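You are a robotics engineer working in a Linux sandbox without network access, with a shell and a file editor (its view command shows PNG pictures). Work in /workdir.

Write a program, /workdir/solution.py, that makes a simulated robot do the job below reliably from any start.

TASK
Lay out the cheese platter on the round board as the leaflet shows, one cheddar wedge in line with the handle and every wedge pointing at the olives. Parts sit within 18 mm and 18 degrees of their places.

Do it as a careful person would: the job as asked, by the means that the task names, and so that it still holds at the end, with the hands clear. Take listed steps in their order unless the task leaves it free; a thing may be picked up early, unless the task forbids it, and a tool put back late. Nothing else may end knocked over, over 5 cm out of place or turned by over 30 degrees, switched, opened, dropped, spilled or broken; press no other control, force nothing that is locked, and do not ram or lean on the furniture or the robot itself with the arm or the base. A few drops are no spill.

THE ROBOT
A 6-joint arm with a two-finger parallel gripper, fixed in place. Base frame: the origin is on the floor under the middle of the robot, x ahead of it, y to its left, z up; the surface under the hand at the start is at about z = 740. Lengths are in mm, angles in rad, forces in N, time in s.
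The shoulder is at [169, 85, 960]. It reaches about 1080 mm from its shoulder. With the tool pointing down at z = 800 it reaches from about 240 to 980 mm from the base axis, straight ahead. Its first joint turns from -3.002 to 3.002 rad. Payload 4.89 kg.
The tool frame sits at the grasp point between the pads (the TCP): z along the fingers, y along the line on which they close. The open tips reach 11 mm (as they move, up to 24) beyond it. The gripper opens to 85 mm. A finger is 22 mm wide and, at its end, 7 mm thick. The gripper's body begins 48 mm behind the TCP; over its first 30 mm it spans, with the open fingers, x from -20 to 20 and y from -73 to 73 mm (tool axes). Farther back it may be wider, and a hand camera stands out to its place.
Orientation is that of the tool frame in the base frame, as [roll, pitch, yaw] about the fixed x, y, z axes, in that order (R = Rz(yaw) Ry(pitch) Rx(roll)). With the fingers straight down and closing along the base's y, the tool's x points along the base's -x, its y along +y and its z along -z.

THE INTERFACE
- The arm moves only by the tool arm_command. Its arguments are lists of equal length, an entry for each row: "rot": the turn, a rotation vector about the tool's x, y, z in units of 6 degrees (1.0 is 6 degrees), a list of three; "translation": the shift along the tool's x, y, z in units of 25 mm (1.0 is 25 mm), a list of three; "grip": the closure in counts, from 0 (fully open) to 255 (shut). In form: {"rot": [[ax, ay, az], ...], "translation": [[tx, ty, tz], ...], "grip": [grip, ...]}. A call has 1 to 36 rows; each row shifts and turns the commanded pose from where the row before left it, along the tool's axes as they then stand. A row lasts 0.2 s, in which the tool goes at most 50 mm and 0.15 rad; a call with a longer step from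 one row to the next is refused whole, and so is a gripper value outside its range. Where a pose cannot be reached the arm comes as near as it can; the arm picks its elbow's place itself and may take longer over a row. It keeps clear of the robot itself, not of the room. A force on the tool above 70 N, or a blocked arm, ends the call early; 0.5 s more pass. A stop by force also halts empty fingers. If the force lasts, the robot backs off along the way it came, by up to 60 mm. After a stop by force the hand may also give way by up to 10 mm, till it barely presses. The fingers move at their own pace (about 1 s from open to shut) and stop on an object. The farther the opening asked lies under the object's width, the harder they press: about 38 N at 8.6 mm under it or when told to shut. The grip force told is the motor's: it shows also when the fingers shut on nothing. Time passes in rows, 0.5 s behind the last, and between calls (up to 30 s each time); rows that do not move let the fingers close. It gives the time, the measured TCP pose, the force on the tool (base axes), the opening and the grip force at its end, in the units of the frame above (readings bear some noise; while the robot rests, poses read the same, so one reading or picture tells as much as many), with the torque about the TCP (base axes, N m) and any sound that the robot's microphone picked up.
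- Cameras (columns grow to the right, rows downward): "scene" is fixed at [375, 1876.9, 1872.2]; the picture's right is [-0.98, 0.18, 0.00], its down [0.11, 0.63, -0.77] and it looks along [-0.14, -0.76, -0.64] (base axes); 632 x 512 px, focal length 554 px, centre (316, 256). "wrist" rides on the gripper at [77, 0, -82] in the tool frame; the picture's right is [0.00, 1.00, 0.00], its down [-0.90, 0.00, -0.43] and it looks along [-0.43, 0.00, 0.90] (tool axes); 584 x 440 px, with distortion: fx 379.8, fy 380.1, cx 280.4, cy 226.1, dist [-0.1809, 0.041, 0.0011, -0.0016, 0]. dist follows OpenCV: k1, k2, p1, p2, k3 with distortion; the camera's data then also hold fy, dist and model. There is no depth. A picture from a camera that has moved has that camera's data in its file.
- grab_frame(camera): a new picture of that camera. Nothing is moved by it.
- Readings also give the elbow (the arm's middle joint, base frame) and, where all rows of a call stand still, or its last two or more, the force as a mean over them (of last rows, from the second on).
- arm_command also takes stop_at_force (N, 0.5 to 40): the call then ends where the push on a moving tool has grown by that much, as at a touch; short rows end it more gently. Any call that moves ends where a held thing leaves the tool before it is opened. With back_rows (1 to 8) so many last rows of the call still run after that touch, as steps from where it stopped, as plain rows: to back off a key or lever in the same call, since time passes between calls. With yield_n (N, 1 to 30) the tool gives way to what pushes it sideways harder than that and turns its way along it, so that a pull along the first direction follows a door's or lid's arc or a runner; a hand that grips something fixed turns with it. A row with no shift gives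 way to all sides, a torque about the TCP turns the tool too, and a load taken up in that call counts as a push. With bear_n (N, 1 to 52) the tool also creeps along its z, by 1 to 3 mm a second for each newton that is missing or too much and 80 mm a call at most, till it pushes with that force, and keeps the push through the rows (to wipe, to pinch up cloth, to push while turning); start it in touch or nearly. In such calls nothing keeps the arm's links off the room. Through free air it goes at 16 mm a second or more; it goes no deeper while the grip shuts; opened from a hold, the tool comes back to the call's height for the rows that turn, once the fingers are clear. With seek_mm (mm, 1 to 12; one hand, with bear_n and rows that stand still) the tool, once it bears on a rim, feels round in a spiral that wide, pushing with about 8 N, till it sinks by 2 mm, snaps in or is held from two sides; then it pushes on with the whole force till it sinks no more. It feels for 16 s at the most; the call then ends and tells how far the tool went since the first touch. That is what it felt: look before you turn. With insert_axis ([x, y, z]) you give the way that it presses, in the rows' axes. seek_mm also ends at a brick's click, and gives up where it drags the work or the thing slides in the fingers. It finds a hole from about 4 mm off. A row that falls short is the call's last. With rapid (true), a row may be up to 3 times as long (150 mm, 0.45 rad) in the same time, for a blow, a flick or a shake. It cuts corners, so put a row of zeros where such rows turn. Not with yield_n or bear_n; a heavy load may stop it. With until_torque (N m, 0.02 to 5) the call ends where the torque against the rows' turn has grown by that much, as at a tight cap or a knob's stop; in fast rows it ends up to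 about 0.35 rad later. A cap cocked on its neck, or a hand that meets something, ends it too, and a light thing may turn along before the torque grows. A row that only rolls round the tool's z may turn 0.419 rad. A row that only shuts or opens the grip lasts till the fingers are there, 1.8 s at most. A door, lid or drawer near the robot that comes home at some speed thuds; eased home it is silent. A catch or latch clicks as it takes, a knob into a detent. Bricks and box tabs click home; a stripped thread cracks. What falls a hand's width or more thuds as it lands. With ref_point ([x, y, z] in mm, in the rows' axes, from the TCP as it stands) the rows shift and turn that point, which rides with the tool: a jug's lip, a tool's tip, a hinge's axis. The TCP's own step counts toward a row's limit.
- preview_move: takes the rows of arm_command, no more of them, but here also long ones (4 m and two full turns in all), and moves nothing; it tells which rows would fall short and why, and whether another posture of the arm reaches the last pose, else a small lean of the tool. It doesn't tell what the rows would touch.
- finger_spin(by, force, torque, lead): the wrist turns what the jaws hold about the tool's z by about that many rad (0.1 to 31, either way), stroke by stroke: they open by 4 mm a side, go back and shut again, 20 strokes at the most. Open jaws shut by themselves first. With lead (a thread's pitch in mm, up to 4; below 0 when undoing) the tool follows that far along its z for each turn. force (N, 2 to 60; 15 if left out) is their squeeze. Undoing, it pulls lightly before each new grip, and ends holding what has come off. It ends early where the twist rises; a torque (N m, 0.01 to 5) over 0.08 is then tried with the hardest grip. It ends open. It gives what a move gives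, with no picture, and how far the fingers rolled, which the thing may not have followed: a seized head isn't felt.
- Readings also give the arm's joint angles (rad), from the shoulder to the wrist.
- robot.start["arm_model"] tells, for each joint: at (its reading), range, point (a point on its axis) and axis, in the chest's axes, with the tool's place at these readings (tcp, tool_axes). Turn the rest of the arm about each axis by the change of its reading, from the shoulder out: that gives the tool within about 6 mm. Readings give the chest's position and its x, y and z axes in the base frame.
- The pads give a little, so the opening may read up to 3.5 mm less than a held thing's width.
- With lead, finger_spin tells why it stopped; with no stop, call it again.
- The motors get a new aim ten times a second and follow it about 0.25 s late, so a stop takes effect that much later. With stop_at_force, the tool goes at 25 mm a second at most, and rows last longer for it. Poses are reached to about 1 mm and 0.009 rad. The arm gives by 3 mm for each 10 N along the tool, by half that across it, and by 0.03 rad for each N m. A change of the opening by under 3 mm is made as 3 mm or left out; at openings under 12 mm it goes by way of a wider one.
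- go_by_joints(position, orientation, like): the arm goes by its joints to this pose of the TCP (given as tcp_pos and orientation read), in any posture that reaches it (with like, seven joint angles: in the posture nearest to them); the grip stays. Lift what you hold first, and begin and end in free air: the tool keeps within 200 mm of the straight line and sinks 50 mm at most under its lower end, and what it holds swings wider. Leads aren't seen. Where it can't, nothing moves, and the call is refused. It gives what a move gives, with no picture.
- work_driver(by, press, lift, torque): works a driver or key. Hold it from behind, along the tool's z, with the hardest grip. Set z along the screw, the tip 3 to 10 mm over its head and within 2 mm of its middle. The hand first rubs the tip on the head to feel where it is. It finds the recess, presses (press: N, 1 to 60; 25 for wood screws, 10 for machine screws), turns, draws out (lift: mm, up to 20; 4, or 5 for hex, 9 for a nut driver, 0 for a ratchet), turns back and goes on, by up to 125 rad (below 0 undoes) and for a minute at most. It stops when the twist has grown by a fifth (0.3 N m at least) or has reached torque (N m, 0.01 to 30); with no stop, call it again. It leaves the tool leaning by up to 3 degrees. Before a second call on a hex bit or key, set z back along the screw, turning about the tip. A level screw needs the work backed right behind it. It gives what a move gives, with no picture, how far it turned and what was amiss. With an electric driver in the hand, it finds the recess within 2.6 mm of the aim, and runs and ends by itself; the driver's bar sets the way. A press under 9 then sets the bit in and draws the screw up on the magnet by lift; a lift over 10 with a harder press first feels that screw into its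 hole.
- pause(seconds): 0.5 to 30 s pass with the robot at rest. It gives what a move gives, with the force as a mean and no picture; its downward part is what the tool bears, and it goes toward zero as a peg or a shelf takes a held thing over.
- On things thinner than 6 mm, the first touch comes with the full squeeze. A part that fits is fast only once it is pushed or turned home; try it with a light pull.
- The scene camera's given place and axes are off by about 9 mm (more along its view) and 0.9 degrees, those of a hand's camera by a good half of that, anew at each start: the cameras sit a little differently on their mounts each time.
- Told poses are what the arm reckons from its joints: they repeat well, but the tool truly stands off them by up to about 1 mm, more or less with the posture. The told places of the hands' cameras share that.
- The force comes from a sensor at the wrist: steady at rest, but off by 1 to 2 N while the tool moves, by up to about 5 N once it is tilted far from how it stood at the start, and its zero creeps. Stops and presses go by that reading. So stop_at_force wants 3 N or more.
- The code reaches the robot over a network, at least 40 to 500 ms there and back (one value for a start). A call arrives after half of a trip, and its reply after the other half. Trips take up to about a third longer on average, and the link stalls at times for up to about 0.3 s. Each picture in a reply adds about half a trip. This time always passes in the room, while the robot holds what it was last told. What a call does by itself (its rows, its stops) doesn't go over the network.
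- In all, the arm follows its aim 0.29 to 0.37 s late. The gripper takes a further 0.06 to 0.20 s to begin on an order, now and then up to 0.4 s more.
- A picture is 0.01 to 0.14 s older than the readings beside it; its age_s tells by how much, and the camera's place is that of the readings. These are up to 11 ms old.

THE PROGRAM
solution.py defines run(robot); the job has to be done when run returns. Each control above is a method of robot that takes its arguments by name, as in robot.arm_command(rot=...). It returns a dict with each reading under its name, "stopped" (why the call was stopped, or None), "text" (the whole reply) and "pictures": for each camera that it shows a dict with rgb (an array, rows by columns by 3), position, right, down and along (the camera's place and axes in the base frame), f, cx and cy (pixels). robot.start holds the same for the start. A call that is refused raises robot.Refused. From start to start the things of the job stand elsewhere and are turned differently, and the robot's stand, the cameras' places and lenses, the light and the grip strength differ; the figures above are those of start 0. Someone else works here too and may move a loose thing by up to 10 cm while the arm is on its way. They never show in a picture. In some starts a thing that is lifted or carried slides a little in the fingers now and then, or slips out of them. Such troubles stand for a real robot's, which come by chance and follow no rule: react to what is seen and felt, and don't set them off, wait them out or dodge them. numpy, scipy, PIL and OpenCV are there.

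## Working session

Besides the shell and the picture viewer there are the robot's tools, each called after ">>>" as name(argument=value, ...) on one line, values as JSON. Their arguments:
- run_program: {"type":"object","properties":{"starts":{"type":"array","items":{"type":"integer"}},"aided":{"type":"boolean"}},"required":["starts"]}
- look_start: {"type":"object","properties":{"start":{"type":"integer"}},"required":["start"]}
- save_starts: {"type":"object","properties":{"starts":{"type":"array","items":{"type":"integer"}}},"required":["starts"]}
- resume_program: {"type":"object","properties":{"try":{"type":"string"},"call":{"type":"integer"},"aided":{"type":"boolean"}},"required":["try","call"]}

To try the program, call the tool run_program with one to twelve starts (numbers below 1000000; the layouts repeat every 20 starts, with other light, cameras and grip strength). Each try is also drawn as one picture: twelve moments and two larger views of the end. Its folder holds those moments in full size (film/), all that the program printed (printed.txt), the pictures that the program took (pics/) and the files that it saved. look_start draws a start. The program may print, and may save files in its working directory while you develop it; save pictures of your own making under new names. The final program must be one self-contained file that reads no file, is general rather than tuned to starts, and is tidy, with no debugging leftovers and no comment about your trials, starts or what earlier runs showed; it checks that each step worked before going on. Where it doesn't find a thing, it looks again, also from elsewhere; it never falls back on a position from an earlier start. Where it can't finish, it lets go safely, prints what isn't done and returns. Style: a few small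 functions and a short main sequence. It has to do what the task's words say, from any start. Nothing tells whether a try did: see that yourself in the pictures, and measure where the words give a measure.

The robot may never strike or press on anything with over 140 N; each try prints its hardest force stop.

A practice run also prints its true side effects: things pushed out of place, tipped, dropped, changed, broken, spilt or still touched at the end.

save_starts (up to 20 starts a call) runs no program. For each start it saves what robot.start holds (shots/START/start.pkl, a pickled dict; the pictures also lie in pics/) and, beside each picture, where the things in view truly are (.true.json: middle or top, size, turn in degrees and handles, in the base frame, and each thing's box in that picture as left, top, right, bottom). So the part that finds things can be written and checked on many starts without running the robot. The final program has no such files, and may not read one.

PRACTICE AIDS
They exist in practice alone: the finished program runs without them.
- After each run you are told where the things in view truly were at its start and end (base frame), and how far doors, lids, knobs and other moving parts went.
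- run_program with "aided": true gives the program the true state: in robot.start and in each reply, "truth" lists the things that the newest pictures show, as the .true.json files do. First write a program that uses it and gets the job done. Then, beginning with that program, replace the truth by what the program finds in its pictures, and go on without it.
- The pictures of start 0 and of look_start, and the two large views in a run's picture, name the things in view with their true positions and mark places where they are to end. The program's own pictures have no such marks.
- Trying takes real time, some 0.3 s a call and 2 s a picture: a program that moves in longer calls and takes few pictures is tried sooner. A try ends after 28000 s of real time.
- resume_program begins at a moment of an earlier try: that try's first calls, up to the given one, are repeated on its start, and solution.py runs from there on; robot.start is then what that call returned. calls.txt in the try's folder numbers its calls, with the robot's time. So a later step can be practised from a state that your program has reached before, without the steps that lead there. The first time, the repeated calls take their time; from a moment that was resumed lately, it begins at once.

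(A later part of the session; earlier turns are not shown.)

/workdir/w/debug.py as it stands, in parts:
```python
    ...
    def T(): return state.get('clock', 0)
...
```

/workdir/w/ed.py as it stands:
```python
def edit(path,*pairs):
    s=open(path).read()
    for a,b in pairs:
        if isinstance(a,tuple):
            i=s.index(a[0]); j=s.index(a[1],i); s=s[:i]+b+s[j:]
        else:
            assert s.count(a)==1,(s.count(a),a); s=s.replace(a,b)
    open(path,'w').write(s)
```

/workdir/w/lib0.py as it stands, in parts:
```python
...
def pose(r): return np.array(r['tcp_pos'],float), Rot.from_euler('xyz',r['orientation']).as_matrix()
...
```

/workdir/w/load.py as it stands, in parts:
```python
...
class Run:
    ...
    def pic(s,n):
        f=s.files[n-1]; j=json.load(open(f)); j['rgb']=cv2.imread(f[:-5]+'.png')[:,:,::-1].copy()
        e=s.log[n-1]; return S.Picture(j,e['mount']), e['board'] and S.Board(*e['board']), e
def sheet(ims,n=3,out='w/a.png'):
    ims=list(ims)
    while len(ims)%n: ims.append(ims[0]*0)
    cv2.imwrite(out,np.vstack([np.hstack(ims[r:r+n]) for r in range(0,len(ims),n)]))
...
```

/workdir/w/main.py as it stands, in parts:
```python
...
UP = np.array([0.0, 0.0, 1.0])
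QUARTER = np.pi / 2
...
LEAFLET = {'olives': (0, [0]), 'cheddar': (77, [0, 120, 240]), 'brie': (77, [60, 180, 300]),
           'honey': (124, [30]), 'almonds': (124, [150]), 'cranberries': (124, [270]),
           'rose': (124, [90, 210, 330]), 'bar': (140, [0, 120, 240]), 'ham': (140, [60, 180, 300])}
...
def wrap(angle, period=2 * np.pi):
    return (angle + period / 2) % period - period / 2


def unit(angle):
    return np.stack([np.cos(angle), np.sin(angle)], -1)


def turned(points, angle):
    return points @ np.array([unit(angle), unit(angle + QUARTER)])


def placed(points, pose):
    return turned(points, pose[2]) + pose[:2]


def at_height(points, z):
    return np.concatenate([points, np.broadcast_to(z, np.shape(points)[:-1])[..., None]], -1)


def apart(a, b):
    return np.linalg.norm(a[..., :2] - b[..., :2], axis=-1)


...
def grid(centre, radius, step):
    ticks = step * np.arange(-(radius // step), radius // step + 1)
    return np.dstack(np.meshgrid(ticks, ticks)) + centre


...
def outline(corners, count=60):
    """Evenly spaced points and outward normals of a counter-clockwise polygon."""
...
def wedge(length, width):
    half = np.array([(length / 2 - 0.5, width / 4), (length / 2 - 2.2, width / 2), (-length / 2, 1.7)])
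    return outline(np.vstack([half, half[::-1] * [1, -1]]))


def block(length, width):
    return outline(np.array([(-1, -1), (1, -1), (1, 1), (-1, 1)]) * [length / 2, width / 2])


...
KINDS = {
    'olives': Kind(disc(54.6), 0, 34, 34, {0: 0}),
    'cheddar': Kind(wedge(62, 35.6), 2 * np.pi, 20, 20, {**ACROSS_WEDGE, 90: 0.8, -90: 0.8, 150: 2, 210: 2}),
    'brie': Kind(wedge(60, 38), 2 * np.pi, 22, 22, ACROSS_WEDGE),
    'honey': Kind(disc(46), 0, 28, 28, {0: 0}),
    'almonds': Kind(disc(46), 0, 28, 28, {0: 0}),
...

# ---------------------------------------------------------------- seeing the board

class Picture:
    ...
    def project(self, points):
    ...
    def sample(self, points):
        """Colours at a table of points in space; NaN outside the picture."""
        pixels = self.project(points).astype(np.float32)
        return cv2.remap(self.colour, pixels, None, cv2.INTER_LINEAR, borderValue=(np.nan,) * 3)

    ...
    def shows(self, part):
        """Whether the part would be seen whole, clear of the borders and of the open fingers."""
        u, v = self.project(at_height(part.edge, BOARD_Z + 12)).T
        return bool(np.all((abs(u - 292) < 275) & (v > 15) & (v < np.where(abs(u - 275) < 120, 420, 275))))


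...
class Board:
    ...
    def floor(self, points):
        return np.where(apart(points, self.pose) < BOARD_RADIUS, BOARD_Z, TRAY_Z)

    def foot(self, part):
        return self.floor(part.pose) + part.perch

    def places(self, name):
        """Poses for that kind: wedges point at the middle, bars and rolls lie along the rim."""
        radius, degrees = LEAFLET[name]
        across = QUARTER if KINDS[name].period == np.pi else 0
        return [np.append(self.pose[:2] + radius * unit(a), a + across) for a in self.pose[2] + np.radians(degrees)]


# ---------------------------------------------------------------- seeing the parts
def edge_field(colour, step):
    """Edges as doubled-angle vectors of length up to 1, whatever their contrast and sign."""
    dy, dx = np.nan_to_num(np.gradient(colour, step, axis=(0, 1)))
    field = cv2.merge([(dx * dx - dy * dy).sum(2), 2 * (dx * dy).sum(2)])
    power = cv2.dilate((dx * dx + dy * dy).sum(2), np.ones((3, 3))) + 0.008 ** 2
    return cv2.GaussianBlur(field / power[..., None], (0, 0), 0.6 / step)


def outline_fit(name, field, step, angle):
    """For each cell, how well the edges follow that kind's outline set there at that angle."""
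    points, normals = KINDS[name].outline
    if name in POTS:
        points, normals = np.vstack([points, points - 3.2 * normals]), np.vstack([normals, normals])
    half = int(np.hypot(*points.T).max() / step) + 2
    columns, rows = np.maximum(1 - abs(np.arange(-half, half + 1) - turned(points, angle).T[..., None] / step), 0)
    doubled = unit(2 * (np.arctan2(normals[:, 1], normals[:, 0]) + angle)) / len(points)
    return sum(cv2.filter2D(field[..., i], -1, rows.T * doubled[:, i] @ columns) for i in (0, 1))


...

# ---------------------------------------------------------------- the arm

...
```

View /workdir/w/a.png

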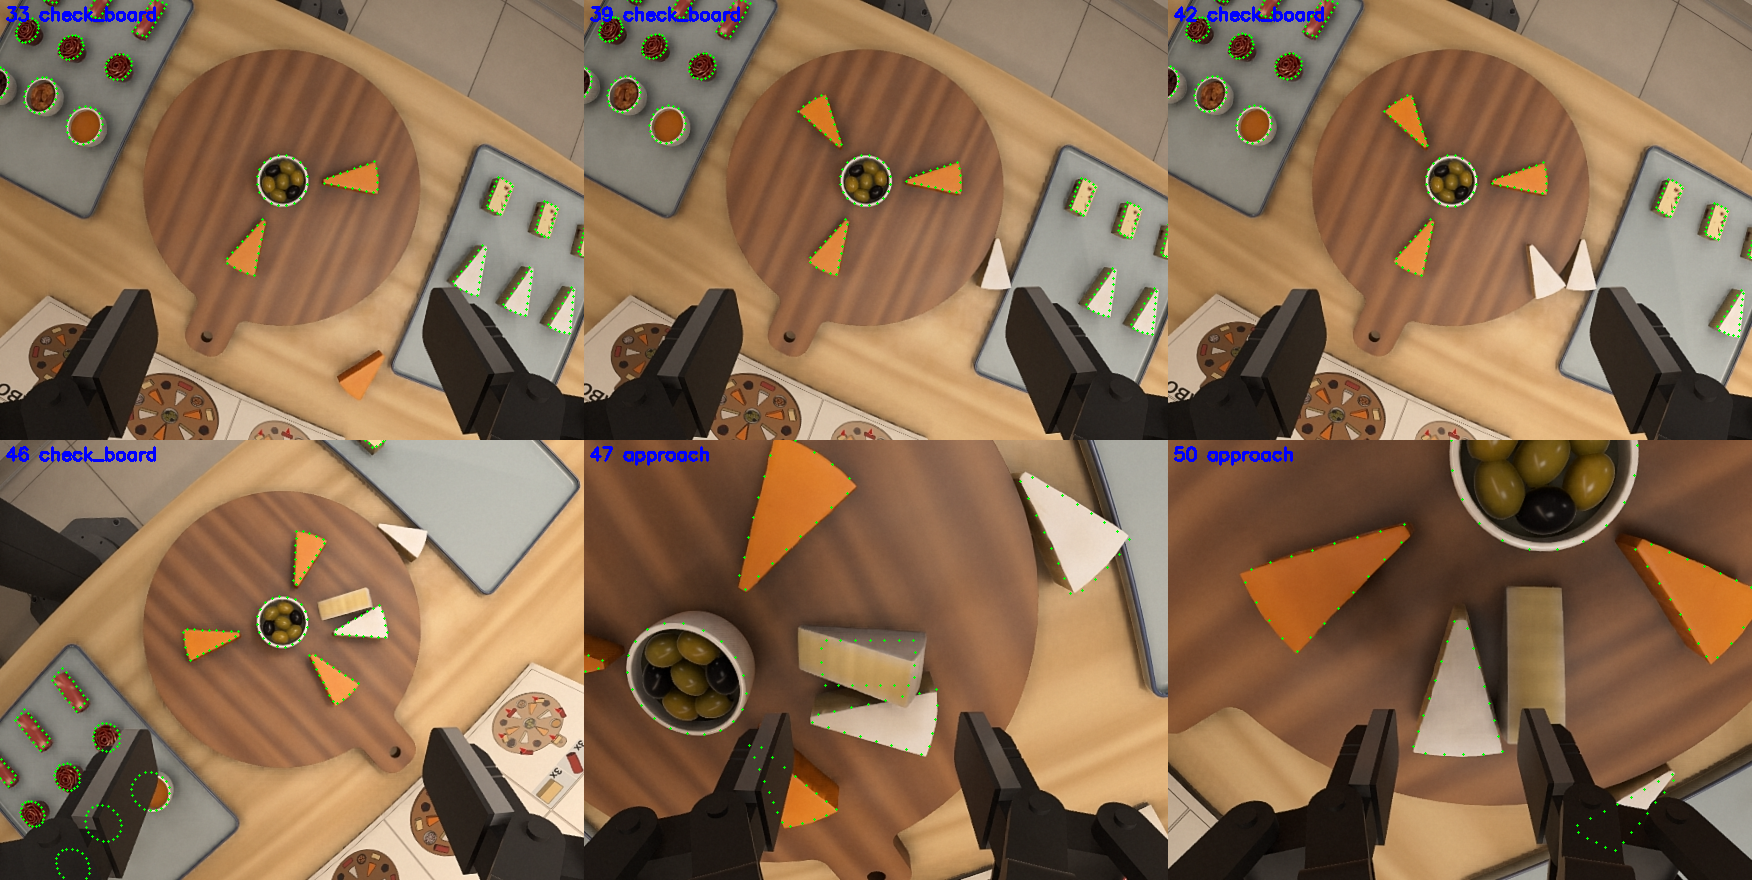

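```bash
cd /workdir; sed -n 470,492p w/main.py; cat w/ev.py | head -40; grep -n "CARRY" -A1 runs/019_start29/log.txt | cut -c1-150; sed -n 1,6p runs/020_start29/calls.txt | cut -c1-200; cp w/main.py w/main_v2.py
```

```text
def span(name, offset):
    """The middle and the width of what lies between the pads when the hand heads that way over a part."""
    along, across = turned(outline(KINDS[name].outline[0], 600)[0], -offset).T
    low, high = np.percentile(across[abs(along) <= 11], [0, 100])
    return (low + high) / 2, high - low


def grasp(pose, floor, offset, lean, middle, width):
    """The hand that holds a part at this pose, the finger tips just clear of the floor."""
    tip = 24 - 13.3 * ((width - 12) / 73) ** 2
    height = tip * np.cos(lean) + 11 * abs(np.sin(lean)) + 3.5
    heading = pose[2] + offset
    point = pose[:2] + turned(np.array([(11 - height) * np.tan(lean), middle]), heading)
    return Hand(np.append(point, floor + height), heading, lean)


def crowding(hand, width, edges):
    """For each outline, a cost that grows as the open fingers come near it."""
    along, across = abs(turned(edges - hand.point[:2], -hand.heading)).T
    gaps = np.array([along - 11 - 15 * abs(hand.lean), abs(across - width / 2 - 9) - 9])
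    clearance = (np.linalg.norm(gaps.clip(0), axis=0) + gaps.max(0).clip(max=0)).min(0).clip(max=15)
"""traits and measure errors of true parts in logged pictures"""
from load import *
from multiprocessing import Pool
cv2.setNumThreads(1)
NAME={'olive':'olives','cheddar':'cheddar','brie':'brie','bar':'bar','ham':'ham','honey':'honey','almond':'almonds','rose':'rose','cranberry pot':'cranberries'}
def truths(e):
    out=[]
    for t in e['truth'] or []:
        k=[v for n,v in NAME.items() if n in t['name']]
        if k and t['tilt']<5 and (abs(t['foot_top_z'][0]-744)<1.5 or abs(t['foot_top_z'][0]-756)<1.5):
            out.append(S.Part(k[0],np.array([*t['centre'][:2],np.radians(t['yaw']+(90 if k[0] in('bar','ham') else 0))])))
    return out
def job(a):
    d,n=a; r=RUNS[d]; p,b,e=r.pic(n); rows=[]
    if b is None: return rows
    T=truths(e)+[S.Part(nm,ps) for nm,ps in e['parts'] if nm=='cranberries' and e['tag']!='pick']
    if e['truth']:
        t=e['truth'][0]; h=np.radians(t['yaw']+90); off=b.pose[:2]-(np.array(t['centre'][:2])-28.5*S.unit(h))
        for q in T:
            if q.name!='cranberries': q.pose[:2]+=off
    for t in T:
        k=S.KINDS[t.name]; u,v=p.project(S.at_height(t.edge,b.floor(t.pose)+k.seen_at)).T
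        near=np.hypot(*(t.pose[:2]-e['hand'][0][:2]))<15 and e['tag'] in('approach','pick')
        if not near and not(u.min()>12 and u.max()<572 and v.min()>12 and v.max()<275): continue
        if e['tag'] in('approach','pick') and not near: continue
        turns=np.radians(np.arange(-9,10,1.5)) if k.period else np.zeros(1)
        c=S.scan(p,b,t.name,t.pose,7,.75,t.pose[2]+turns)[:1]; q=c[0] if c else t
        rows.append(dict(d=d,n=n,tag=e['tag'],k=t.name,fit=q.fit,err=q.pose-t.pose,tr=S.traits(p,b,q),ok=S.measure(p,b,t) is not None,strict=S.looks_right(p,b,q),on=b.floor(t.pose)==756,heading=e['hand'][1]))
    return rows
if __name__=='__main__':
    import os; exec(os.environ.get('X',''))
    every=int(sys.argv[1]); RUNS={d:Run(d) for d in sys.argv[2:]}
    J=[(d,n) for d,r in RUNS.items() for n in range(1,len(r.log)+1) if r.log[n-1]['tag'] in('approach','pick') or r.log[n-1]['tag']=='survey' and n<30 or n%every==0]
    rows=sum(Pool(2).map(job,J,4),[]); pickle.dump(rows,open('w/rows.pkl','wb'))
    np.set_printoptions(precision=2,suppress=True,linewidth=200)
    for k in S.KINDS:
        for tags in(('survey','check_board'),('approach',),('pick',)):
            R=[r for r in rows if r['k']==k and r['tag'] in tags]
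            if not R: continue
            g=lambda s:np.array([r[s] for r in R]); tr=g('tr')
12:  98.4 #16 CARRY False [212.7 215.7  48. ] 22.4 0.1
13- 104.9 #17 CHECK oli1 che2 bri3 hon1 alm1 cra1 ros3 bar3 ham3 worst ('olives', 0.1)
--
167:1241.2 #160 CARRY False [-170.4 -214.7   49.3] 42.0 0.1
168-1249.5 #161 CHECK oli1 che2 bri3 hon1 alm1 cra0 ros3 bar3 ham3 worst ('brie', 4.7)
1 1.2 s arm_command
2 2.9 s arm_command
3 3.2 s grab_frame
4 5.9 s arm_command
5 6.2 s grab_frame
6 10.0 s arm_command
```

```bash
cd /workdir; export OMP_NUM_THREADS=1 OPENBLAS_NUM_THREADS=1; cat > w/t20.py <<'E'
from load import *
import collections
for d in ('runs/019_start29','runs/020_start29','runs/020_start24'):
    r=Run(d); seen=collections.defaultdict(list)
    for n,e in enumerate(r.log,1):
        for t in e['truth'] or []:
            if t['tilt']>15: seen[(t['name'],tuple(t['centre']),t['yaw'],t['tilt'],tuple(t['size']))].append(n)
    for k,v in seen.items(): print(d,k,v[0],v[-1],len(v))
print(r.log[0]['truth'][1:8])
r=Run('runs/020_start29')
ims=[]
for n,(u,v) in ((44,(360,243)),(89,(226,238)),(46,None or (0,0))):
    p,b,e=r.pic(n)
    if u==0: u,v=p.project(np.array([469,-329,765.])).astype(int)
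    ims.append(cv2.resize(p.shot['rgb'][v-40:v+40,u-40:u+40,::-1],None,fx=5,fy=5,interpolation=cv2.INTER_CUBIC))
sheet(ims,3)
E
python w/t20.py
```

```text
runs/019_start29 ('thick cheddar wedge', (940.0, 126.0, 754.0), 2.0, 90, (62.0, 36.0, 20.0)) 17 230 214
runs/020_start29 ('almond pot', (469.0, -329.0, 765.0), 72.0, 57, (46.0, 46.0, 28.0)) 42 134 93
runs/020_start29 ('almond pot', (477.0, -332.0, 765.0), 47.0, 57, (46.0, 46.0, 28.0)) 135 137 3
runs/020_start29 ('almond pot', (699.0, -287.0, 765.0), 75.0, 57, (46.0, 46.0, 28.0)) 138 191 54
runs/020_start29 ('almond pot', (677.0, -295.0, 765.0), 119.0, 57, (46.0, 46.0, 28.0)) 192 200 9
runs/020_start24 ('thick brie wedge', (679.0, -158.0, 766.0), 16.0, 90, (60.0, 38.0, 22.0)) 45 66 22
runs/020_start24 ('thick brie wedge', (680.0, -158.0, 766.0), 16.0, 90, (60.0, 38.0, 22.0)) 67 89 23
runs/020_start24 ('thick brie wedge', (681.0, -158.0, 766.0), 16.0, 90, (60.0, 38.0, 22.0)) 90 107 18
runs/020_start24 ('thick brie wedge', (681.0, -157.0, 766.0), 17.0, 90, (60.0, 38.0, 22.0)) 108 165 58
[{'name': 'small olive bowl', 'centre': [460.0, -481.0, 761.0], 'size': [55.0, 55.0, 34.0], 'yaw': -133.0, 'tilt': 0, 'foot_top_z': [744.0, 778.0]}, {'name': 'thick cheddar wedge', 'centre': [948.0, 51.0, 754.0], 'size': [62.0, 36.0, 20.0], 'yaw': -41.0, 'tilt': 0, 'foot_top_z': [744.0, 764.0]}, {'name': 'thick brie wedge', 'centre': [874.0, 116.0, 755.0], 'size': [60.0, 38.0, 22.0], 'yaw': -38.0, 'tilt': 0, 'foot_top_z': [744.0, 766.0]}, {'name': 'cranberry cheese bar', 'centre': [803.0, 178.0, 753.0], 'size': [22.0, 42.0, 19.0], 'yaw': -126.0, 'tilt': 0, 'foot_top_z': [744.0, 763.0]}, {'name': 'ham roll', 'centre': [353.0, -277.0, 753.0], 'size': [22.0, 52.0, 17.0], 'yaw': -136.0, 'tilt': 0, 'foot_top_z': [744.0, 761.0]}, {'name': 'honey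 pot', 'centre': [467.0, -385.0, 758.0], 'size': [46.0, 46.0, 28.0], 'yaw': -133.0, 'tilt': 0, 'foot_top_z': [744.0, 772.0]}, {'name': 'salami rose', 'centre': [407.0, -328.0, 756.0], 'size': [34.0, 34.0, 24.0], 'yaw': -133.0, 'tilt': 0, 'foot_top_z': [744.0, 768.0]}]
```

View /workdir/w/a.png

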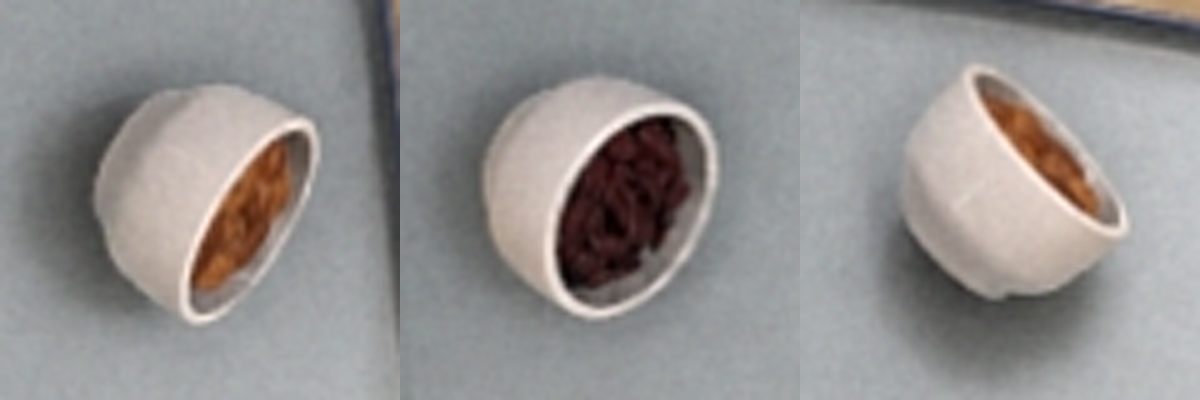

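```bash
cd /workdir; export OMP_NUM_THREADS=1 OPENBLAS_NUM_THREADS=1; cat > w/e1.py <<'E'
from ed import edit
edit('w/main.py',
(("def block(length","# ---------------------------------------------------------------- seeing the board"),'''def block(length, width, ahead=0.0):
    return outline(np.array([(-1, -1), (1, -1), (1, 1), (-1, 1)]) * [length / 2, width / 2] + [ahead, 0])


def disc(diameter, ahead=0.0):
    normals = unit(np.radians(np.arange(0, 360, 6)))
    return diameter / 2 * normals + [ahead, 0], normals


# ---------------------------------------------------------------- the parts

@dataclass
class Shape:
    """A part as it rests; its x axis runs from a wedge's tip to its back, or along a bar or roll."""
    outline: tuple
    period: float                   # the turn after which it looks the same, 0 if round
    height: float
    seen_at: float                  # the height of the face that is seen from above
    grips: dict                     # cost by the hand's heading to the x axis, in degrees
    face: tuple = None              # the outline of that face, if it is not level
    slant: float = 0.0              # how steeply it then rises along x

    def on_face(self, spots):
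        """Points of the face's plane as points in space, from its middle."""
        x, y = np.moveaxis(spots, -1, 0)
        return np.stack([x * np.cos(self.slant), y, x * np.sin(self.slant)], -1)


def tipped_pot(diameter, height):
    return Shape(disc(diameter, -9), 2 * np.pi, height + 20, height, {0: 0, 180: 0}, disc(diameter), -1.0)


def tipped_wedge(thickness, slant):
    return Shape(block(61, thickness, 5), 2 * np.pi, 36, 19, {0: 0, 180: 0}, block(61, thickness), slant)


ACROSS_WEDGE = {0: 0, 180: 0, 15: 0.3, -15: 0.3, 165: 0.3, 195: 0.3}
SMALL_POTS = ('honey', 'almonds', 'cranberries')
POTS, MEATS, SOFT = ('olives', *SMALL_POTS), ('rose', 'ham'), ('brie', 'ham')
UPRIGHT = {
    'olives': Shape(disc(54.6), 0, 34, 34, {0: 0}),
    'cheddar': Shape(wedge(62, 35.6), 2 * np.pi, 20, 20, {**ACROSS_WEDGE, 90: 0.8, -90: 0.8, 150: 2, 210: 2}),
    'brie': Shape(wedge(60, 38), 2 * np.pi, 22, 22, ACROSS_WEDGE),
    **dict.fromkeys(SMALL_POTS, Shape(disc(46), 0, 28, 28, {0: 0})),
    'rose': Shape(disc(34), 0, 24, 18, {0: 0}),
    'bar': Shape(block(42, 22), np.pi, 19, 19, {0: 0, 90: 0.3}),
    'ham': Shape(block(52, 21), np.pi, 17, 9, {90: 0})}
TIPPED = {'olives': tipped_pot(54.6, 34), 'cheddar': tipped_wedge(20, 0.52), 'brie': tipped_wedge(22, 0.58),
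          **dict.fromkeys(SMALL_POTS, tipped_pot(46, 28))}

# Bounds on each kind's traits: redness and yellowness beside the board's wood, grain, mottle, contrast, fit.
LOOKS = {
    'olives': [(-0.35, 0.1), (-0.1, 1.0), (0.05, 9), (0, 9), (0.4, 9), (0.46, 1)],
    'cheddar': [(-0.05, 0.45), (0.15, 1.3), (0, 0.06), (0, 0.25), (0.12, 9), (0.48, 1)],
    'brie': [(-0.42, -0.12), (-0.35, -0.08), (0, 0.04), (0, 0.04), (0.01, 9), (0.5, 1)],
    'honey': [(-0.3, 0.5), (-0.25, 1.9), (0, 0.05), (0, 9), (0.1, 9), (0.48, 1)],
    'almonds': [(0.03, 0.38), (0.08, 0.5), (0.05, 9), (0, 9), (0.4, 9), (0.46, 1)],
    'cranberries': [(-0.1, 0.55), (-0.45, -0.05), (0.05, 9), (0, 9), (0.4, 9), (0.46, 1)],
    'rose': [(0.25, 1.0), (-0.23, 0.15), (0.045, 9), (0, 9), (0.2, 9), (0.56, 1)],
    'bar': [(-0.35, -0.04), (-0.14, 0.17), (0, 0.05), (0, 0.12), (0.06, 9), (0.48, 1)],
    'ham': [(0.12, 0.65), (-0.28, 0.03), (0, 0.09), (0, 0.35), (0.15, 9), (0.5, 1)]}
TIPPED_LOOKS = dict(LOOKS)


@dataclass(eq=False)
class Part:
    name: str
    pose: np.ndarray
    tipped: bool = False
    perch: float = 0.0              # how far it is propped up by something under it
    fit: float = 0.0

    @property
    def shape(self):
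        return (TIPPED if self.tipped else UPRIGHT)[self.name]

    @property
    def edge(self):
        return placed(self.shape.outline[0], self.pose)

    def overlaps(self, other):
        area, _ = cv2.intersectConvexConvex(*(cv2.convexHull(np.float32(part.edge)) for part in (self, other)))
        return area > 120

    def error(self, other):
        """The greater of the distance (mm) and the turn (degrees) to the other, if that is alike."""
        if (self.name, self.tipped) != (other.name, other.tipped):
            return np.inf
        turn = wrap(self.pose[2] - other.pose[2], self.shape.period) if self.shape.period else 0
        return max(apart(self.pose, other.pose), np.degrees(abs(turn)))


'''),
(("def outline_fit(","# ---------------------------------------------------------------- the arm"),'''def outline_fit(part, field, step, eye):
    """For each cell, how well the edges follow the part's face if it lay there, as it would look from the eye."""
    def apparent(spots):
        points = part.shape.on_face(spots)
        level, rise = turned(points[:, :2], part.pose[2]), points[:, 2:]
        return level + (level - eye[:2]) * rise / (eye[2] - rise)

    spots, normals = part.shape.face or part.shape.outline
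    if part.name in POTS:
        spots, normals = np.vstack([spots, spots - 3.2 * normals]), np.vstack([normals, normals])
    points = apparent(spots)
    dx, dy = (apparent(spots + turned(normals, QUARTER)) - points).T
    half = int(np.hypot(*points.T).max() / step) + 2
    columns, rows = np.maximum(1 - abs(np.arange(-half, half + 1) - points.T[..., None] / step), 0)
    doubled = -unit(2 * np.arctan2(dy, dx)) / len(points)
    return sum(cv2.filter2D(field[..., i], -1, rows.T * doubled[:, i] @ columns) for i in (0, 1))


def scan(picture, board, guess, radius, step, turns):
    """Parts like the guess whose outline fits the picture's edges within that radius and those turns, best first."""
    cells = grid(guess.pose[:2], radius + 36, step)
    colour = picture.sample(at_height(cells, board.floor(cells) + guess.perch + guess.shape.seen_at))
    if guess.name in MEATS:         # petals and marbling make edges all over, but the redness is even
        colour = cv2.GaussianBlur(colour @ np.float32([0, 1, -1]), (0, 0), 1.5 / step)[..., None]
    field = edge_field(colour, step)
    eye = picture.place - at_height(guess.pose[:2], board.foot(guess) + guess.shape.seen_at)
    turns = np.radians(turns) if guess.shape.period else np.zeros(1)
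    fits = np.array([outline_fit(replace(guess, pose=guess.pose + turn * UP), field, step, eye) for turn in turns])
    fit = fits.max(0) * (apart(cells, guess.pose) <= radius)
    peaks = (fit == cv2.dilate(fit, np.ones((11, 11)))) & (fit > 0.28)
    poses = np.dstack([cells, guess.pose[2] + turns[fits.argmax(0)]])[peaks]
    return sorted((replace(guess, pose=pose, fit=f) for pose, f in zip(poses, fit[peaks])), key=lambda part: -part.fit)


def traits(picture, board, part):
    """Redness, yellowness, grain and mottle within the face, its contrast all round, and its fit."""
    shape = part.shape
    points, normals = shape.face or shape.outline

    def colours(spots, height):
        spots = shape.on_face(spots)
        return picture.sample(at_height(placed(spots[..., :2], part.pose), board.foot(part) + height + spots[..., 2]))

    inside = colours(np.linspace(0.1, 0.7, 7)[:, None, None] * points, shape.seen_at)
    tint = np.median(inside[..., 1:], (0, 1))
    grain = np.median(abs(np.diff(inside[:6, :, 0], 2, axis=0)))
    mottle = np.percentile(np.linalg.norm(inside[..., 1:] - tint, axis=2), 80)
    if part.name in POTS:
        light = colours(points - np.array([0.5, 1.5, 2.5, 4, 5.5])[:, None, None] * normals, shape.seen_at)[..., 0]
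        contrast = light[:3].max(0) - light[3:].min(0)
    else:
        facing = turned(normals, part.pose[2]) @ (picture.place[:2] - part.pose[:2]) > 0
        outside = colours((points + 3.5 * normals)[None], np.where(facing, 0, shape.height))[0]
        contrast = np.linalg.norm(outside[:, 1:] - tint, axis=1)
    return np.array([*(tint - board.wood), grain, mottle, np.percentile(contrast, 15), part.fit])


def looks_right(picture, board, part, rigour=1.0):
    """Whether the traits lie within that kind's bounds; under 1, any contrast and that share of the fit will do."""
    low, high = np.transpose((TIPPED_LOOKS if part.tipped else LOOKS)[part.name])
    if rigour < 1:
        low[-2:] = -np.inf, rigour * low[-1]
    if part.fit < low[-1]:
        return False
    found = traits(picture, board, part)
    return bool(np.all((low <= found) & (found <= high)))


def measure(picture, board, part):
    """The part measured finely close to where it is thought to be, or None if it isn't there."""
    for best in scan(picture, board, part, 8, 0.75, np.arange(-9, 10, 1.5))[:1]:
        if apart(best.pose, part.pose) < 7 and looks_right(picture, board, best, 0.85):
            return best
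    return None


def find_parts(picture, board, radius, names, tipped=False):
    """The parts of those kinds that show within the radius of the picture's middle, the surest first."""
    # A slanting face looks different from place to place, so tipped parts are sought tile by tile.
    tiles, reach = (grid(picture.centre, radius, 70).reshape(-1, 2), 50) if tipped else ([picture.centre], radius)
    found = []
    for guess in [Part(name, np.append(tile, 0), tipped) for name in names for tile in tiles]:
        for rough in scan(picture, board, guess, reach, 2.0, np.arange(0, np.degrees(guess.shape.period), 7.5)):
            if picture.shows(rough) and looks_right(picture, board, rough, 0.7):
                found.append(measure(picture, board, rough))
    found = [part for part in found if part and looks_right(picture, board, part)]
    return sorted(found, key=lambda part: (part.name not in POTS, -part.fit))


'''),
('''    def places(self, name):
        """Poses for that kind: wedges point at the middle, bars and rolls lie along the rim."""
        radius, degrees = LEAFLET[name]
        across = QUARTER if KINDS[name].period == np.pi else 0
        return [np.append(self.pose[:2] + radius * unit(a), a + across) for a in self.pose[2] + np.radians(degrees)]
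''','''    def places(self, name):
        """That kind as it is to lie: wedges point at the middle, bars and rolls lie along the rim."""
        radius, degrees = LEAFLET[name]
        across = QUARTER if UPRIGHT[name].period == np.pi else 0
        return [Part(name, np.append(self.pose[:2] + radius * unit(angle), angle + across))
                for angle in self.pose[2] + np.radians(degrees)]
'''))
E
cd w && cd .. && PYTHONPATH=w python w/e1.py; cat > w/t21.py <<'E'
from load import *
import time
# best tipped matches near the true place
for d,name,key,ns in (('runs/020_start29','almonds','almond',[42,44,46,47,49,51,52,54,89,141,160,186]),('runs/020_start24','brie','brie',[45,46,47,48,50,51,55,86,120]),('runs/019_start29','cheddar','cheddar',range(17,50))):
    r=Run(d)
    for n in ns:
        p,b,e=r.pic(n); T=[t for t in e['truth'] if key in t['name'] and t['tilt']>20]
        if not T: continue
        t=T[0]; g=S.Part(name,np.array([*t['centre'][:2],0.]),True)
        if not p.shows(g) and e['tag']!='approach': continue
        c=S.scan(p,b,g,30,2.,np.arange(0,360,7.5))
        if not c: print(d,n,'none'); continue
        f=S.scan(p,b,c[0],8,.75,np.arange(-9,10,1.5))[0]
        print(d[5:],n,e['tag'][:6],round(c[0].fit,2),round(c[1].fit,2) if len(c)>1 else 0,S.turned(f.pose[:2]-t['centre'][:2],-f.pose[2]).round(1),round(np.degrees(S.wrap(f.pose[2]))),t['yaw'],S.traits(p,b,f).round(2))
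E
python w/t21.py
```

```text
020_start29 42 check_ 0.43 0.36 [11.1  1.5] 9 72.0 [0.23 0.36 0.14 0.16 0.51 0.6 ]
020_start29 44 survey 0.35 0.34 [-2.  -1.5] -165 72.0 [-0.26 -0.21  0.01  0.5  -0.03  0.37]
020_start29 46 survey 0.38 0.28 [19.4  0.7] -138 72.0 [-0.3  -0.22  0.04  0.04  0.02  0.39]
020_start29 49 survey 0.39 0.36 [20.4 -0.3] -118 72.0 [-0.28 -0.21  0.03  0.05  0.03  0.41]
020_start29 51 survey 0.44 0.36 [-8.9  7.5] 9 72.0 [-0.26 -0.22  0.    0.02 -0.02  0.4 ]
020_start29 89 survey 0.35 0.34 [-2.  -1.5] -164 72.0 [-0.25 -0.21  0.02  0.57 -0.04  0.39]
020_start29 141 find_b 0.34 0.31 [1.  3.3] 70 75.0 [-0.29 -0.22  0.01  0.51 -0.05  0.39]
020_start29 160 survey 0.33 0.3 [10.6 -0.8] -136 75.0 [0.19 0.28 0.13 0.21 0.16 0.43]
020_start24 45 check_ 0.57 0.33 [-2.6  0.8] 16 16.0 [-0.18  0.08  0.01  0.04  0.2   0.61]
020_start24 46 check_ 0.54 0.34 [-1.7  1.3] 16 16.0 [-0.19  0.07  0.01  0.05  0.2   0.6 ]
020_start24 47 approa 0.54 0.44 [-3.1  1. ] 18 16.0 [-0.16  0.11  0.02  0.05  0.17  0.53]
020_start24 48 check_ 0.59 0.33 [-2.6  0.8] 16 16.0 [-0.18  0.08  0.02  0.04  0.2   0.61]
020_start24 50 approa 0.4 0.33 [-4.3  0.5] 16 16.0 [-0.15  0.13  0.01  0.05  0.2   0.43]
020_start24 51 check_ 0.58 0.31 [-1.7  1.3] 16 16.0 [-0.18  0.08  0.02  0.05  0.19  0.59]
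020_start24 55 approa 0.52 0.43 [-2.1 -0.1] 18 16.0 [-0.15  0.12  0.02  0.05  0.14  0.55]
020_start24 86 approa 0.52 0.44 [-1.9  0.6] 18 16.0 [-0.15  0.12  0.01  0.05  0.15  0.56]
runs/020_start24 120 none
019_start29 18 approa 0.69 0.59 [-4.   0.9] 2 2.0 [0.24 0.76 0.01 0.07 1.17 0.7 ]
019_start29 19 approa 0.7 0.64 [-4.   0.8] 0 2.0 [0.23 0.7  0.01 0.1  1.11 0.71]
019_start29 21 approa 0.68 0.38 [-4.8  0.8] 0 2.0 [0.21 0.71 0.01 0.12  nan 0.7 ]
019_start29 22 approa 0.49 0.4 [-4.8  0.8] 0 2.0 [ nan  nan  nan  nan  nan 0.51]
019_start29 24 survey 0.73 0.61 [-4.7  0.9] 2 2.0 [0.21 0.76 0.01 0.04 1.16 0.72]
019_start29 26 survey 0.71 0.29 [-4.  1.] 3 2.0 [0.22 0.82 0.02 0.06 1.22 0.74]
019_start29 29 survey 0.66 0.39 [-4.   1.4] 2 2.0 [0.25 0.91 0.01 0.04 1.29 0.68]
019_start29 30 approa 0.76 0.61 [-4.7  0.1] 2 2.0 [0.28 0.8  0.01 0.04 1.21 0.68]
019_start29 32 survey 0.71 0.63 [-4.7  0.9] 2 2.0 [0.21 0.78 0.01 0.04 1.17 0.72]
019_start29 34 survey 0.72 0.33 [-4.  1.] 3 2.0 [0.22 0.83 0.02 0.07 1.24 0.74]
019_start29 37 survey 0.67 0.38 [-4.   1.4] 2 2.0 [0.25 0.9  0.01 0.04 1.28 0.69]
019_start29 38 approa 0.76 0.6 [-4.7  0.9] 2 2.0 [0.28 0.79 0.01 0.04 1.2  0.69]
019_start29 40 survey 0.67 0.61 [-4.7  0.9] 2 2.0 [0.22 0.77 0.02 0.04 1.17 0.72]
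019_start29 42 survey 0.71 0.31 [-4.  1.] 3 2.0 [0.22 0.83 0.02 0.06 1.23 0.73]
019_start29 45 survey 0.63 0.35 [-4.   1.4] 2 2.0 [0.25 0.91 0.01 0.04 1.29 0.69]
019_start29 46 approa 0.73 0.59 [-4.7  0.9] 2 2.0 [0.28 0.82 0.01 0.05 1.23 0.68]
019_start29 48 survey 0.73 0.62 [-4.7  0.9] 2 2.0 [0.22 0.78 0.01 0.05 1.17 0.72]
```

```bash
cd /workdir; export OMP_NUM_THREADS=1 OPENBLAS_NUM_THREADS=1; cat > w/t22.py <<'E'
from load import *
r=Run('runs/020_start29'); ims=[]
g=S.Part('almonds',np.array([469+11.3,-329+2.5,np.radians(9)]),True)
for n in (42,44,46,49,51,54,56,89):
    p,b,e=r.pic(n); sp=g.shape.on_face(g.shape.face[0]); P=p.project(S.at_height(S.placed(sp[:,:2],g.pose),744+28+sp[:,2]))
    u,v=P.mean(0).astype(int); u=np.clip(u,40,544); v=np.clip(v,40,400)
    im=cv2.resize(p.shot['rgb'][v-40:v+40,u-40:u+40,::-1],None,fx=4,fy=4,interpolation=cv2.INTER_CUBIC)
    for q in ((P-[u-40,v-40]+.5)*4)[::2]: cv2.circle(im,tuple(q.astype(int).tolist()),1,(0,255,0),-1)
    f=S.scan(p,b,g,8,.75,np.arange(-9,10,1.5)); cv2.putText(im,f'{n} {f[0].fit if f else 0:.2f}',(5,20),0,.6,(255,0,0),2); ims.append(im)
sheet(ims,4)
E
python w/t22.py
```

```text
(no output)
```

View /workdir/w/a.png

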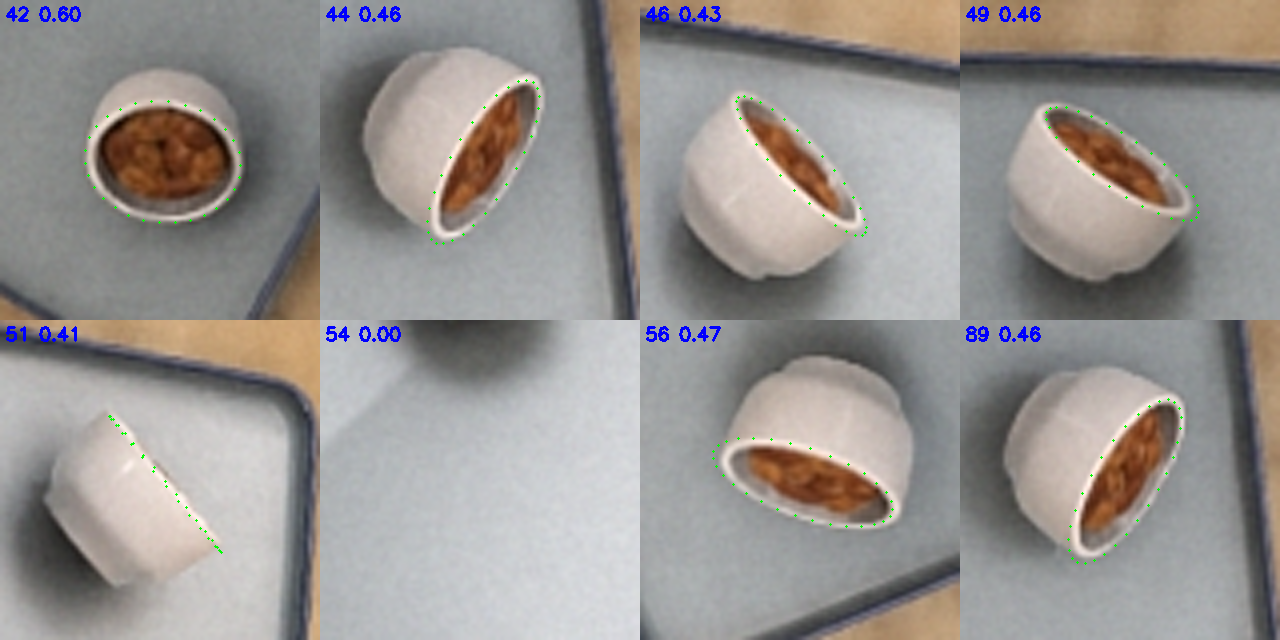

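```bash
cd /workdir; export OMP_NUM_THREADS=1 OPENBLAS_NUM_THREADS=1; cat > w/e2.py <<'E'
from ed import edit
edit('w/main.py',
(("    face: tuple = None ","def tipped_wedge"),'''    face: tuple = None              # the outline of that face, if it is not level
    slant: float = 0.0              # how steeply it then rises along x
    belly: tuple = ()               # depths under the face, with the share of its size there, that show beside it

    def on_face(self, spots, depth=0.0):
        """Points of the face's plane, or so deep under it, as points in space from its middle."""
        return at_height(spots, -depth) @ Rotation.from_rotvec([0, self.slant, 0]).as_matrix()


def tipped_pot(diameter, height):
    belly = [(height * depth, np.sqrt(1 - 0.64 * depth ** 2)) for depth in (0.25, 0.5, 0.75, 1)]
    return Shape(disc(diameter, -9), 2 * np.pi, height + 20, height, {0: 0, 180: 0}, disc(diameter), -1.0, belly)


'''),
(("def outline_fit(","def scan("),'''def contours(part, eye):
    """Points and normals of the edges that a part shows to the eye, in the level plane through its face's middle."""
    def silhouette(points):
        level, rise = turned(points[:, :2], part.pose[2]), points[:, 2:]
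        return outline(cv2.convexHull(np.float32(level + (level - eye[:2]) * rise / (eye[2] - rise)))[:, 0])

    shape = part.shape
    spots, normals = shape.face or shape.outline
    bodies = [np.vstack([shape.on_face(share * spots, depth) for depth, share in [(0, 1), *shape.belly]])]
    if part.name in POTS:
        bodies.append(shape.on_face(spots - 3.2 * normals))
    return np.hstack([silhouette(body) for body in bodies])


def outline_fit(field, step, points, normals):
    """For each cell, how well the edges follow those contours set there."""
    half = int(np.hypot(*points.T).max() / step) + 2
    columns, rows = np.maximum(1 - abs(np.arange(-half, half + 1) - points.T[..., None] / step), 0)
    doubled = unit(2 * np.arctan2(normals[:, 1], normals[:, 0])) / len(points)
    return sum(cv2.filter2D(field[..., i], -1, rows.T * doubled[:, i] @ columns) for i in (0, 1))


'''),
('''    fits = np.array([outline_fit(replace(guess, pose=guess.pose + turn * UP), field, step, eye) for turn in turns])
''','''    fits = np.array([outline_fit(field, step, *contours(replace(guess, pose=guess.pose + turn * UP), eye))
                     for turn in turns])
'''))
E
PYTHONPATH=w python w/e2.py; sed -i 's/(\x27runs\/020_start24\x27.*$/):/; s/\[42,44,46,47,49,51,52,54,89,141,160,186\]),/[42,44,46,47,49,51,52,54,56,89,141,160,186]),/' w/t21.py; python w/t21.py;  python w/t22.py
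```

```text
020_start29 42 check_ 0.51 0 [11.1  0.7] 11 72.0 [0.23 0.36 0.14 0.17 0.5  0.63]
020_start29 44 survey 0.38 0.34 [11.3  2. ] 11 72.0 [0.19 0.24 0.08 0.21 0.23 0.48]
020_start29 46 survey 0.37 0.36 [11.3  2. ] 11 72.0 [0.16 0.19 0.06 0.27 0.15 0.46]
020_start29 49 survey 0.41 0.36 [10.8  2.6] 12 72.0 [0.2  0.25 0.09 0.24 0.17 0.49]
020_start29 51 survey 0.56 0.36 [-9.4  4.8] 9 72.0 [-0.26 -0.22  0.    0.02 -0.02  0.58]
020_start29 56 survey 0.4 0.34 [11.4  3. ] 9 72.0 [0.19 0.26 0.09 0.23 0.16 0.49]
020_start29 89 survey 0.39 0.35 [11.2  2.3] 9 72.0 [0.19 0.26 0.09 0.24 0.18 0.49]
020_start29 141 find_b 0.42 0 [10.5 -1.7] -136 75.0 [0.17 0.25 0.1  0.2  0.15 0.52]
020_start29 160 survey 0.41 0 [10.4 -0.6] -136 75.0 [0.19 0.28 0.12 0.19 0.18 0.51]
```

```bash
cd /workdir; export OMP_NUM_THREADS=1 OPENBLAS_NUM_THREADS=1; cat > w/t23.py <<'E'
from load import *
from scipy.optimize import minimize
r=Run('runs/020_start29'); g=S.Part('almonds',np.array([469+11.3,-329+3.5,np.radians(10)]),True)
P=[r.pic(n) for n in (42,44,46,49,56)]
def score(D,h,sl,belly):
    S.TIPPED['almonds']=S.Shape(S.disc(46,-9),2*np.pi,48,h,{},S.disc(D),sl,belly)
    return [S.scan(p,b,g,5,.75,np.arange(-4.5,5,1.5))[0].fit for p,b,e in P]
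for D in (45,46):
  for sl in (-.95,-1,-1.05):
    for k in (.55,.64,.72):
        s=score(D,28,sl,[(28*d,np.sqrt(1-k*d*d)) for d in (.25,.5,.75,1)]); print(D,sl,k,np.round(s,2),np.mean(s).round(3))
for belly in ([(10,.98),(18,.9),(24,.72),(28,.56)],[(12,.96),(20,.85),(25,.66),(28,.6)],[(8,1),(16,.93),(23,.75),(28,.6)],[(14,.93),(23,.76),(28,.58)]):
    s=score(45.5,28,-1,belly); print(belly,np.round(s,2),np.mean(s).round(3))
E
python w/t23.py
```

```text
45 -0.95 0.55 [0.59 0.45 0.44 0.47 0.48] 0.488
45 -0.95 0.64 [0.56 0.42 0.41 0.45 0.44] 0.456
45 -0.95 0.72 [0.56 0.39 0.4  0.44 0.43] 0.443
45 -1 0.55 [0.59 0.47 0.46 0.48 0.5 ] 0.503
45 -1 0.64 [0.56 0.46 0.46 0.48 0.48] 0.49
45 -1 0.72 [0.55 0.45 0.45 0.47 0.46] 0.475
45 -1.05 0.55 [0.57 0.48 0.52 0.53 0.51] 0.521
45 -1.05 0.64 [0.57 0.5  0.53 0.53 0.52] 0.529
45 -1.05 0.72 [0.58 0.49 0.5  0.53 0.52] 0.524
46 -0.95 0.55 [0.64 0.46 0.46 0.5  0.5 ] 0.511
46 -0.95 0.64 [0.61 0.43 0.42 0.46 0.45] 0.475
46 -0.95 0.72 [0.59 0.4  0.4  0.44 0.43] 0.451
46 -1 0.55 [0.66 0.5  0.48 0.51 0.53] 0.536
46 -1 0.64 [0.63 0.48 0.46 0.5  0.49] 0.51
46 -1 0.72 [0.6  0.44 0.44 0.47 0.46] 0.481
46 -1.05 0.55 [0.63 0.49 0.52 0.53 0.53] 0.539
46 -1.05 0.64 [0.61 0.51 0.53 0.54 0.53] 0.547
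46 -1.05 0.72 [0.58 0.49 0.51 0.53 0.51] 0.523
[(10, 0.98), (18, 0.9), (24, 0.72), (28, 0.56)] [0.63 0.48 0.48 0.5  0.49] 0.514
[(12, 0.96), (20, 0.85), (25, 0.66), (28, 0.6)] [0.62 0.48 0.47 0.5  0.5 ] 0.516
[(8, 1), (16, 0.93), (23, 0.75), (28, 0.6)] [0.62 0.48 0.48 0.51 0.5 ] 0.519
[(14, 0.93), (23, 0.76), (28, 0.58)] [0.6  0.46 0.46 0.48 0.47] 0.496
```

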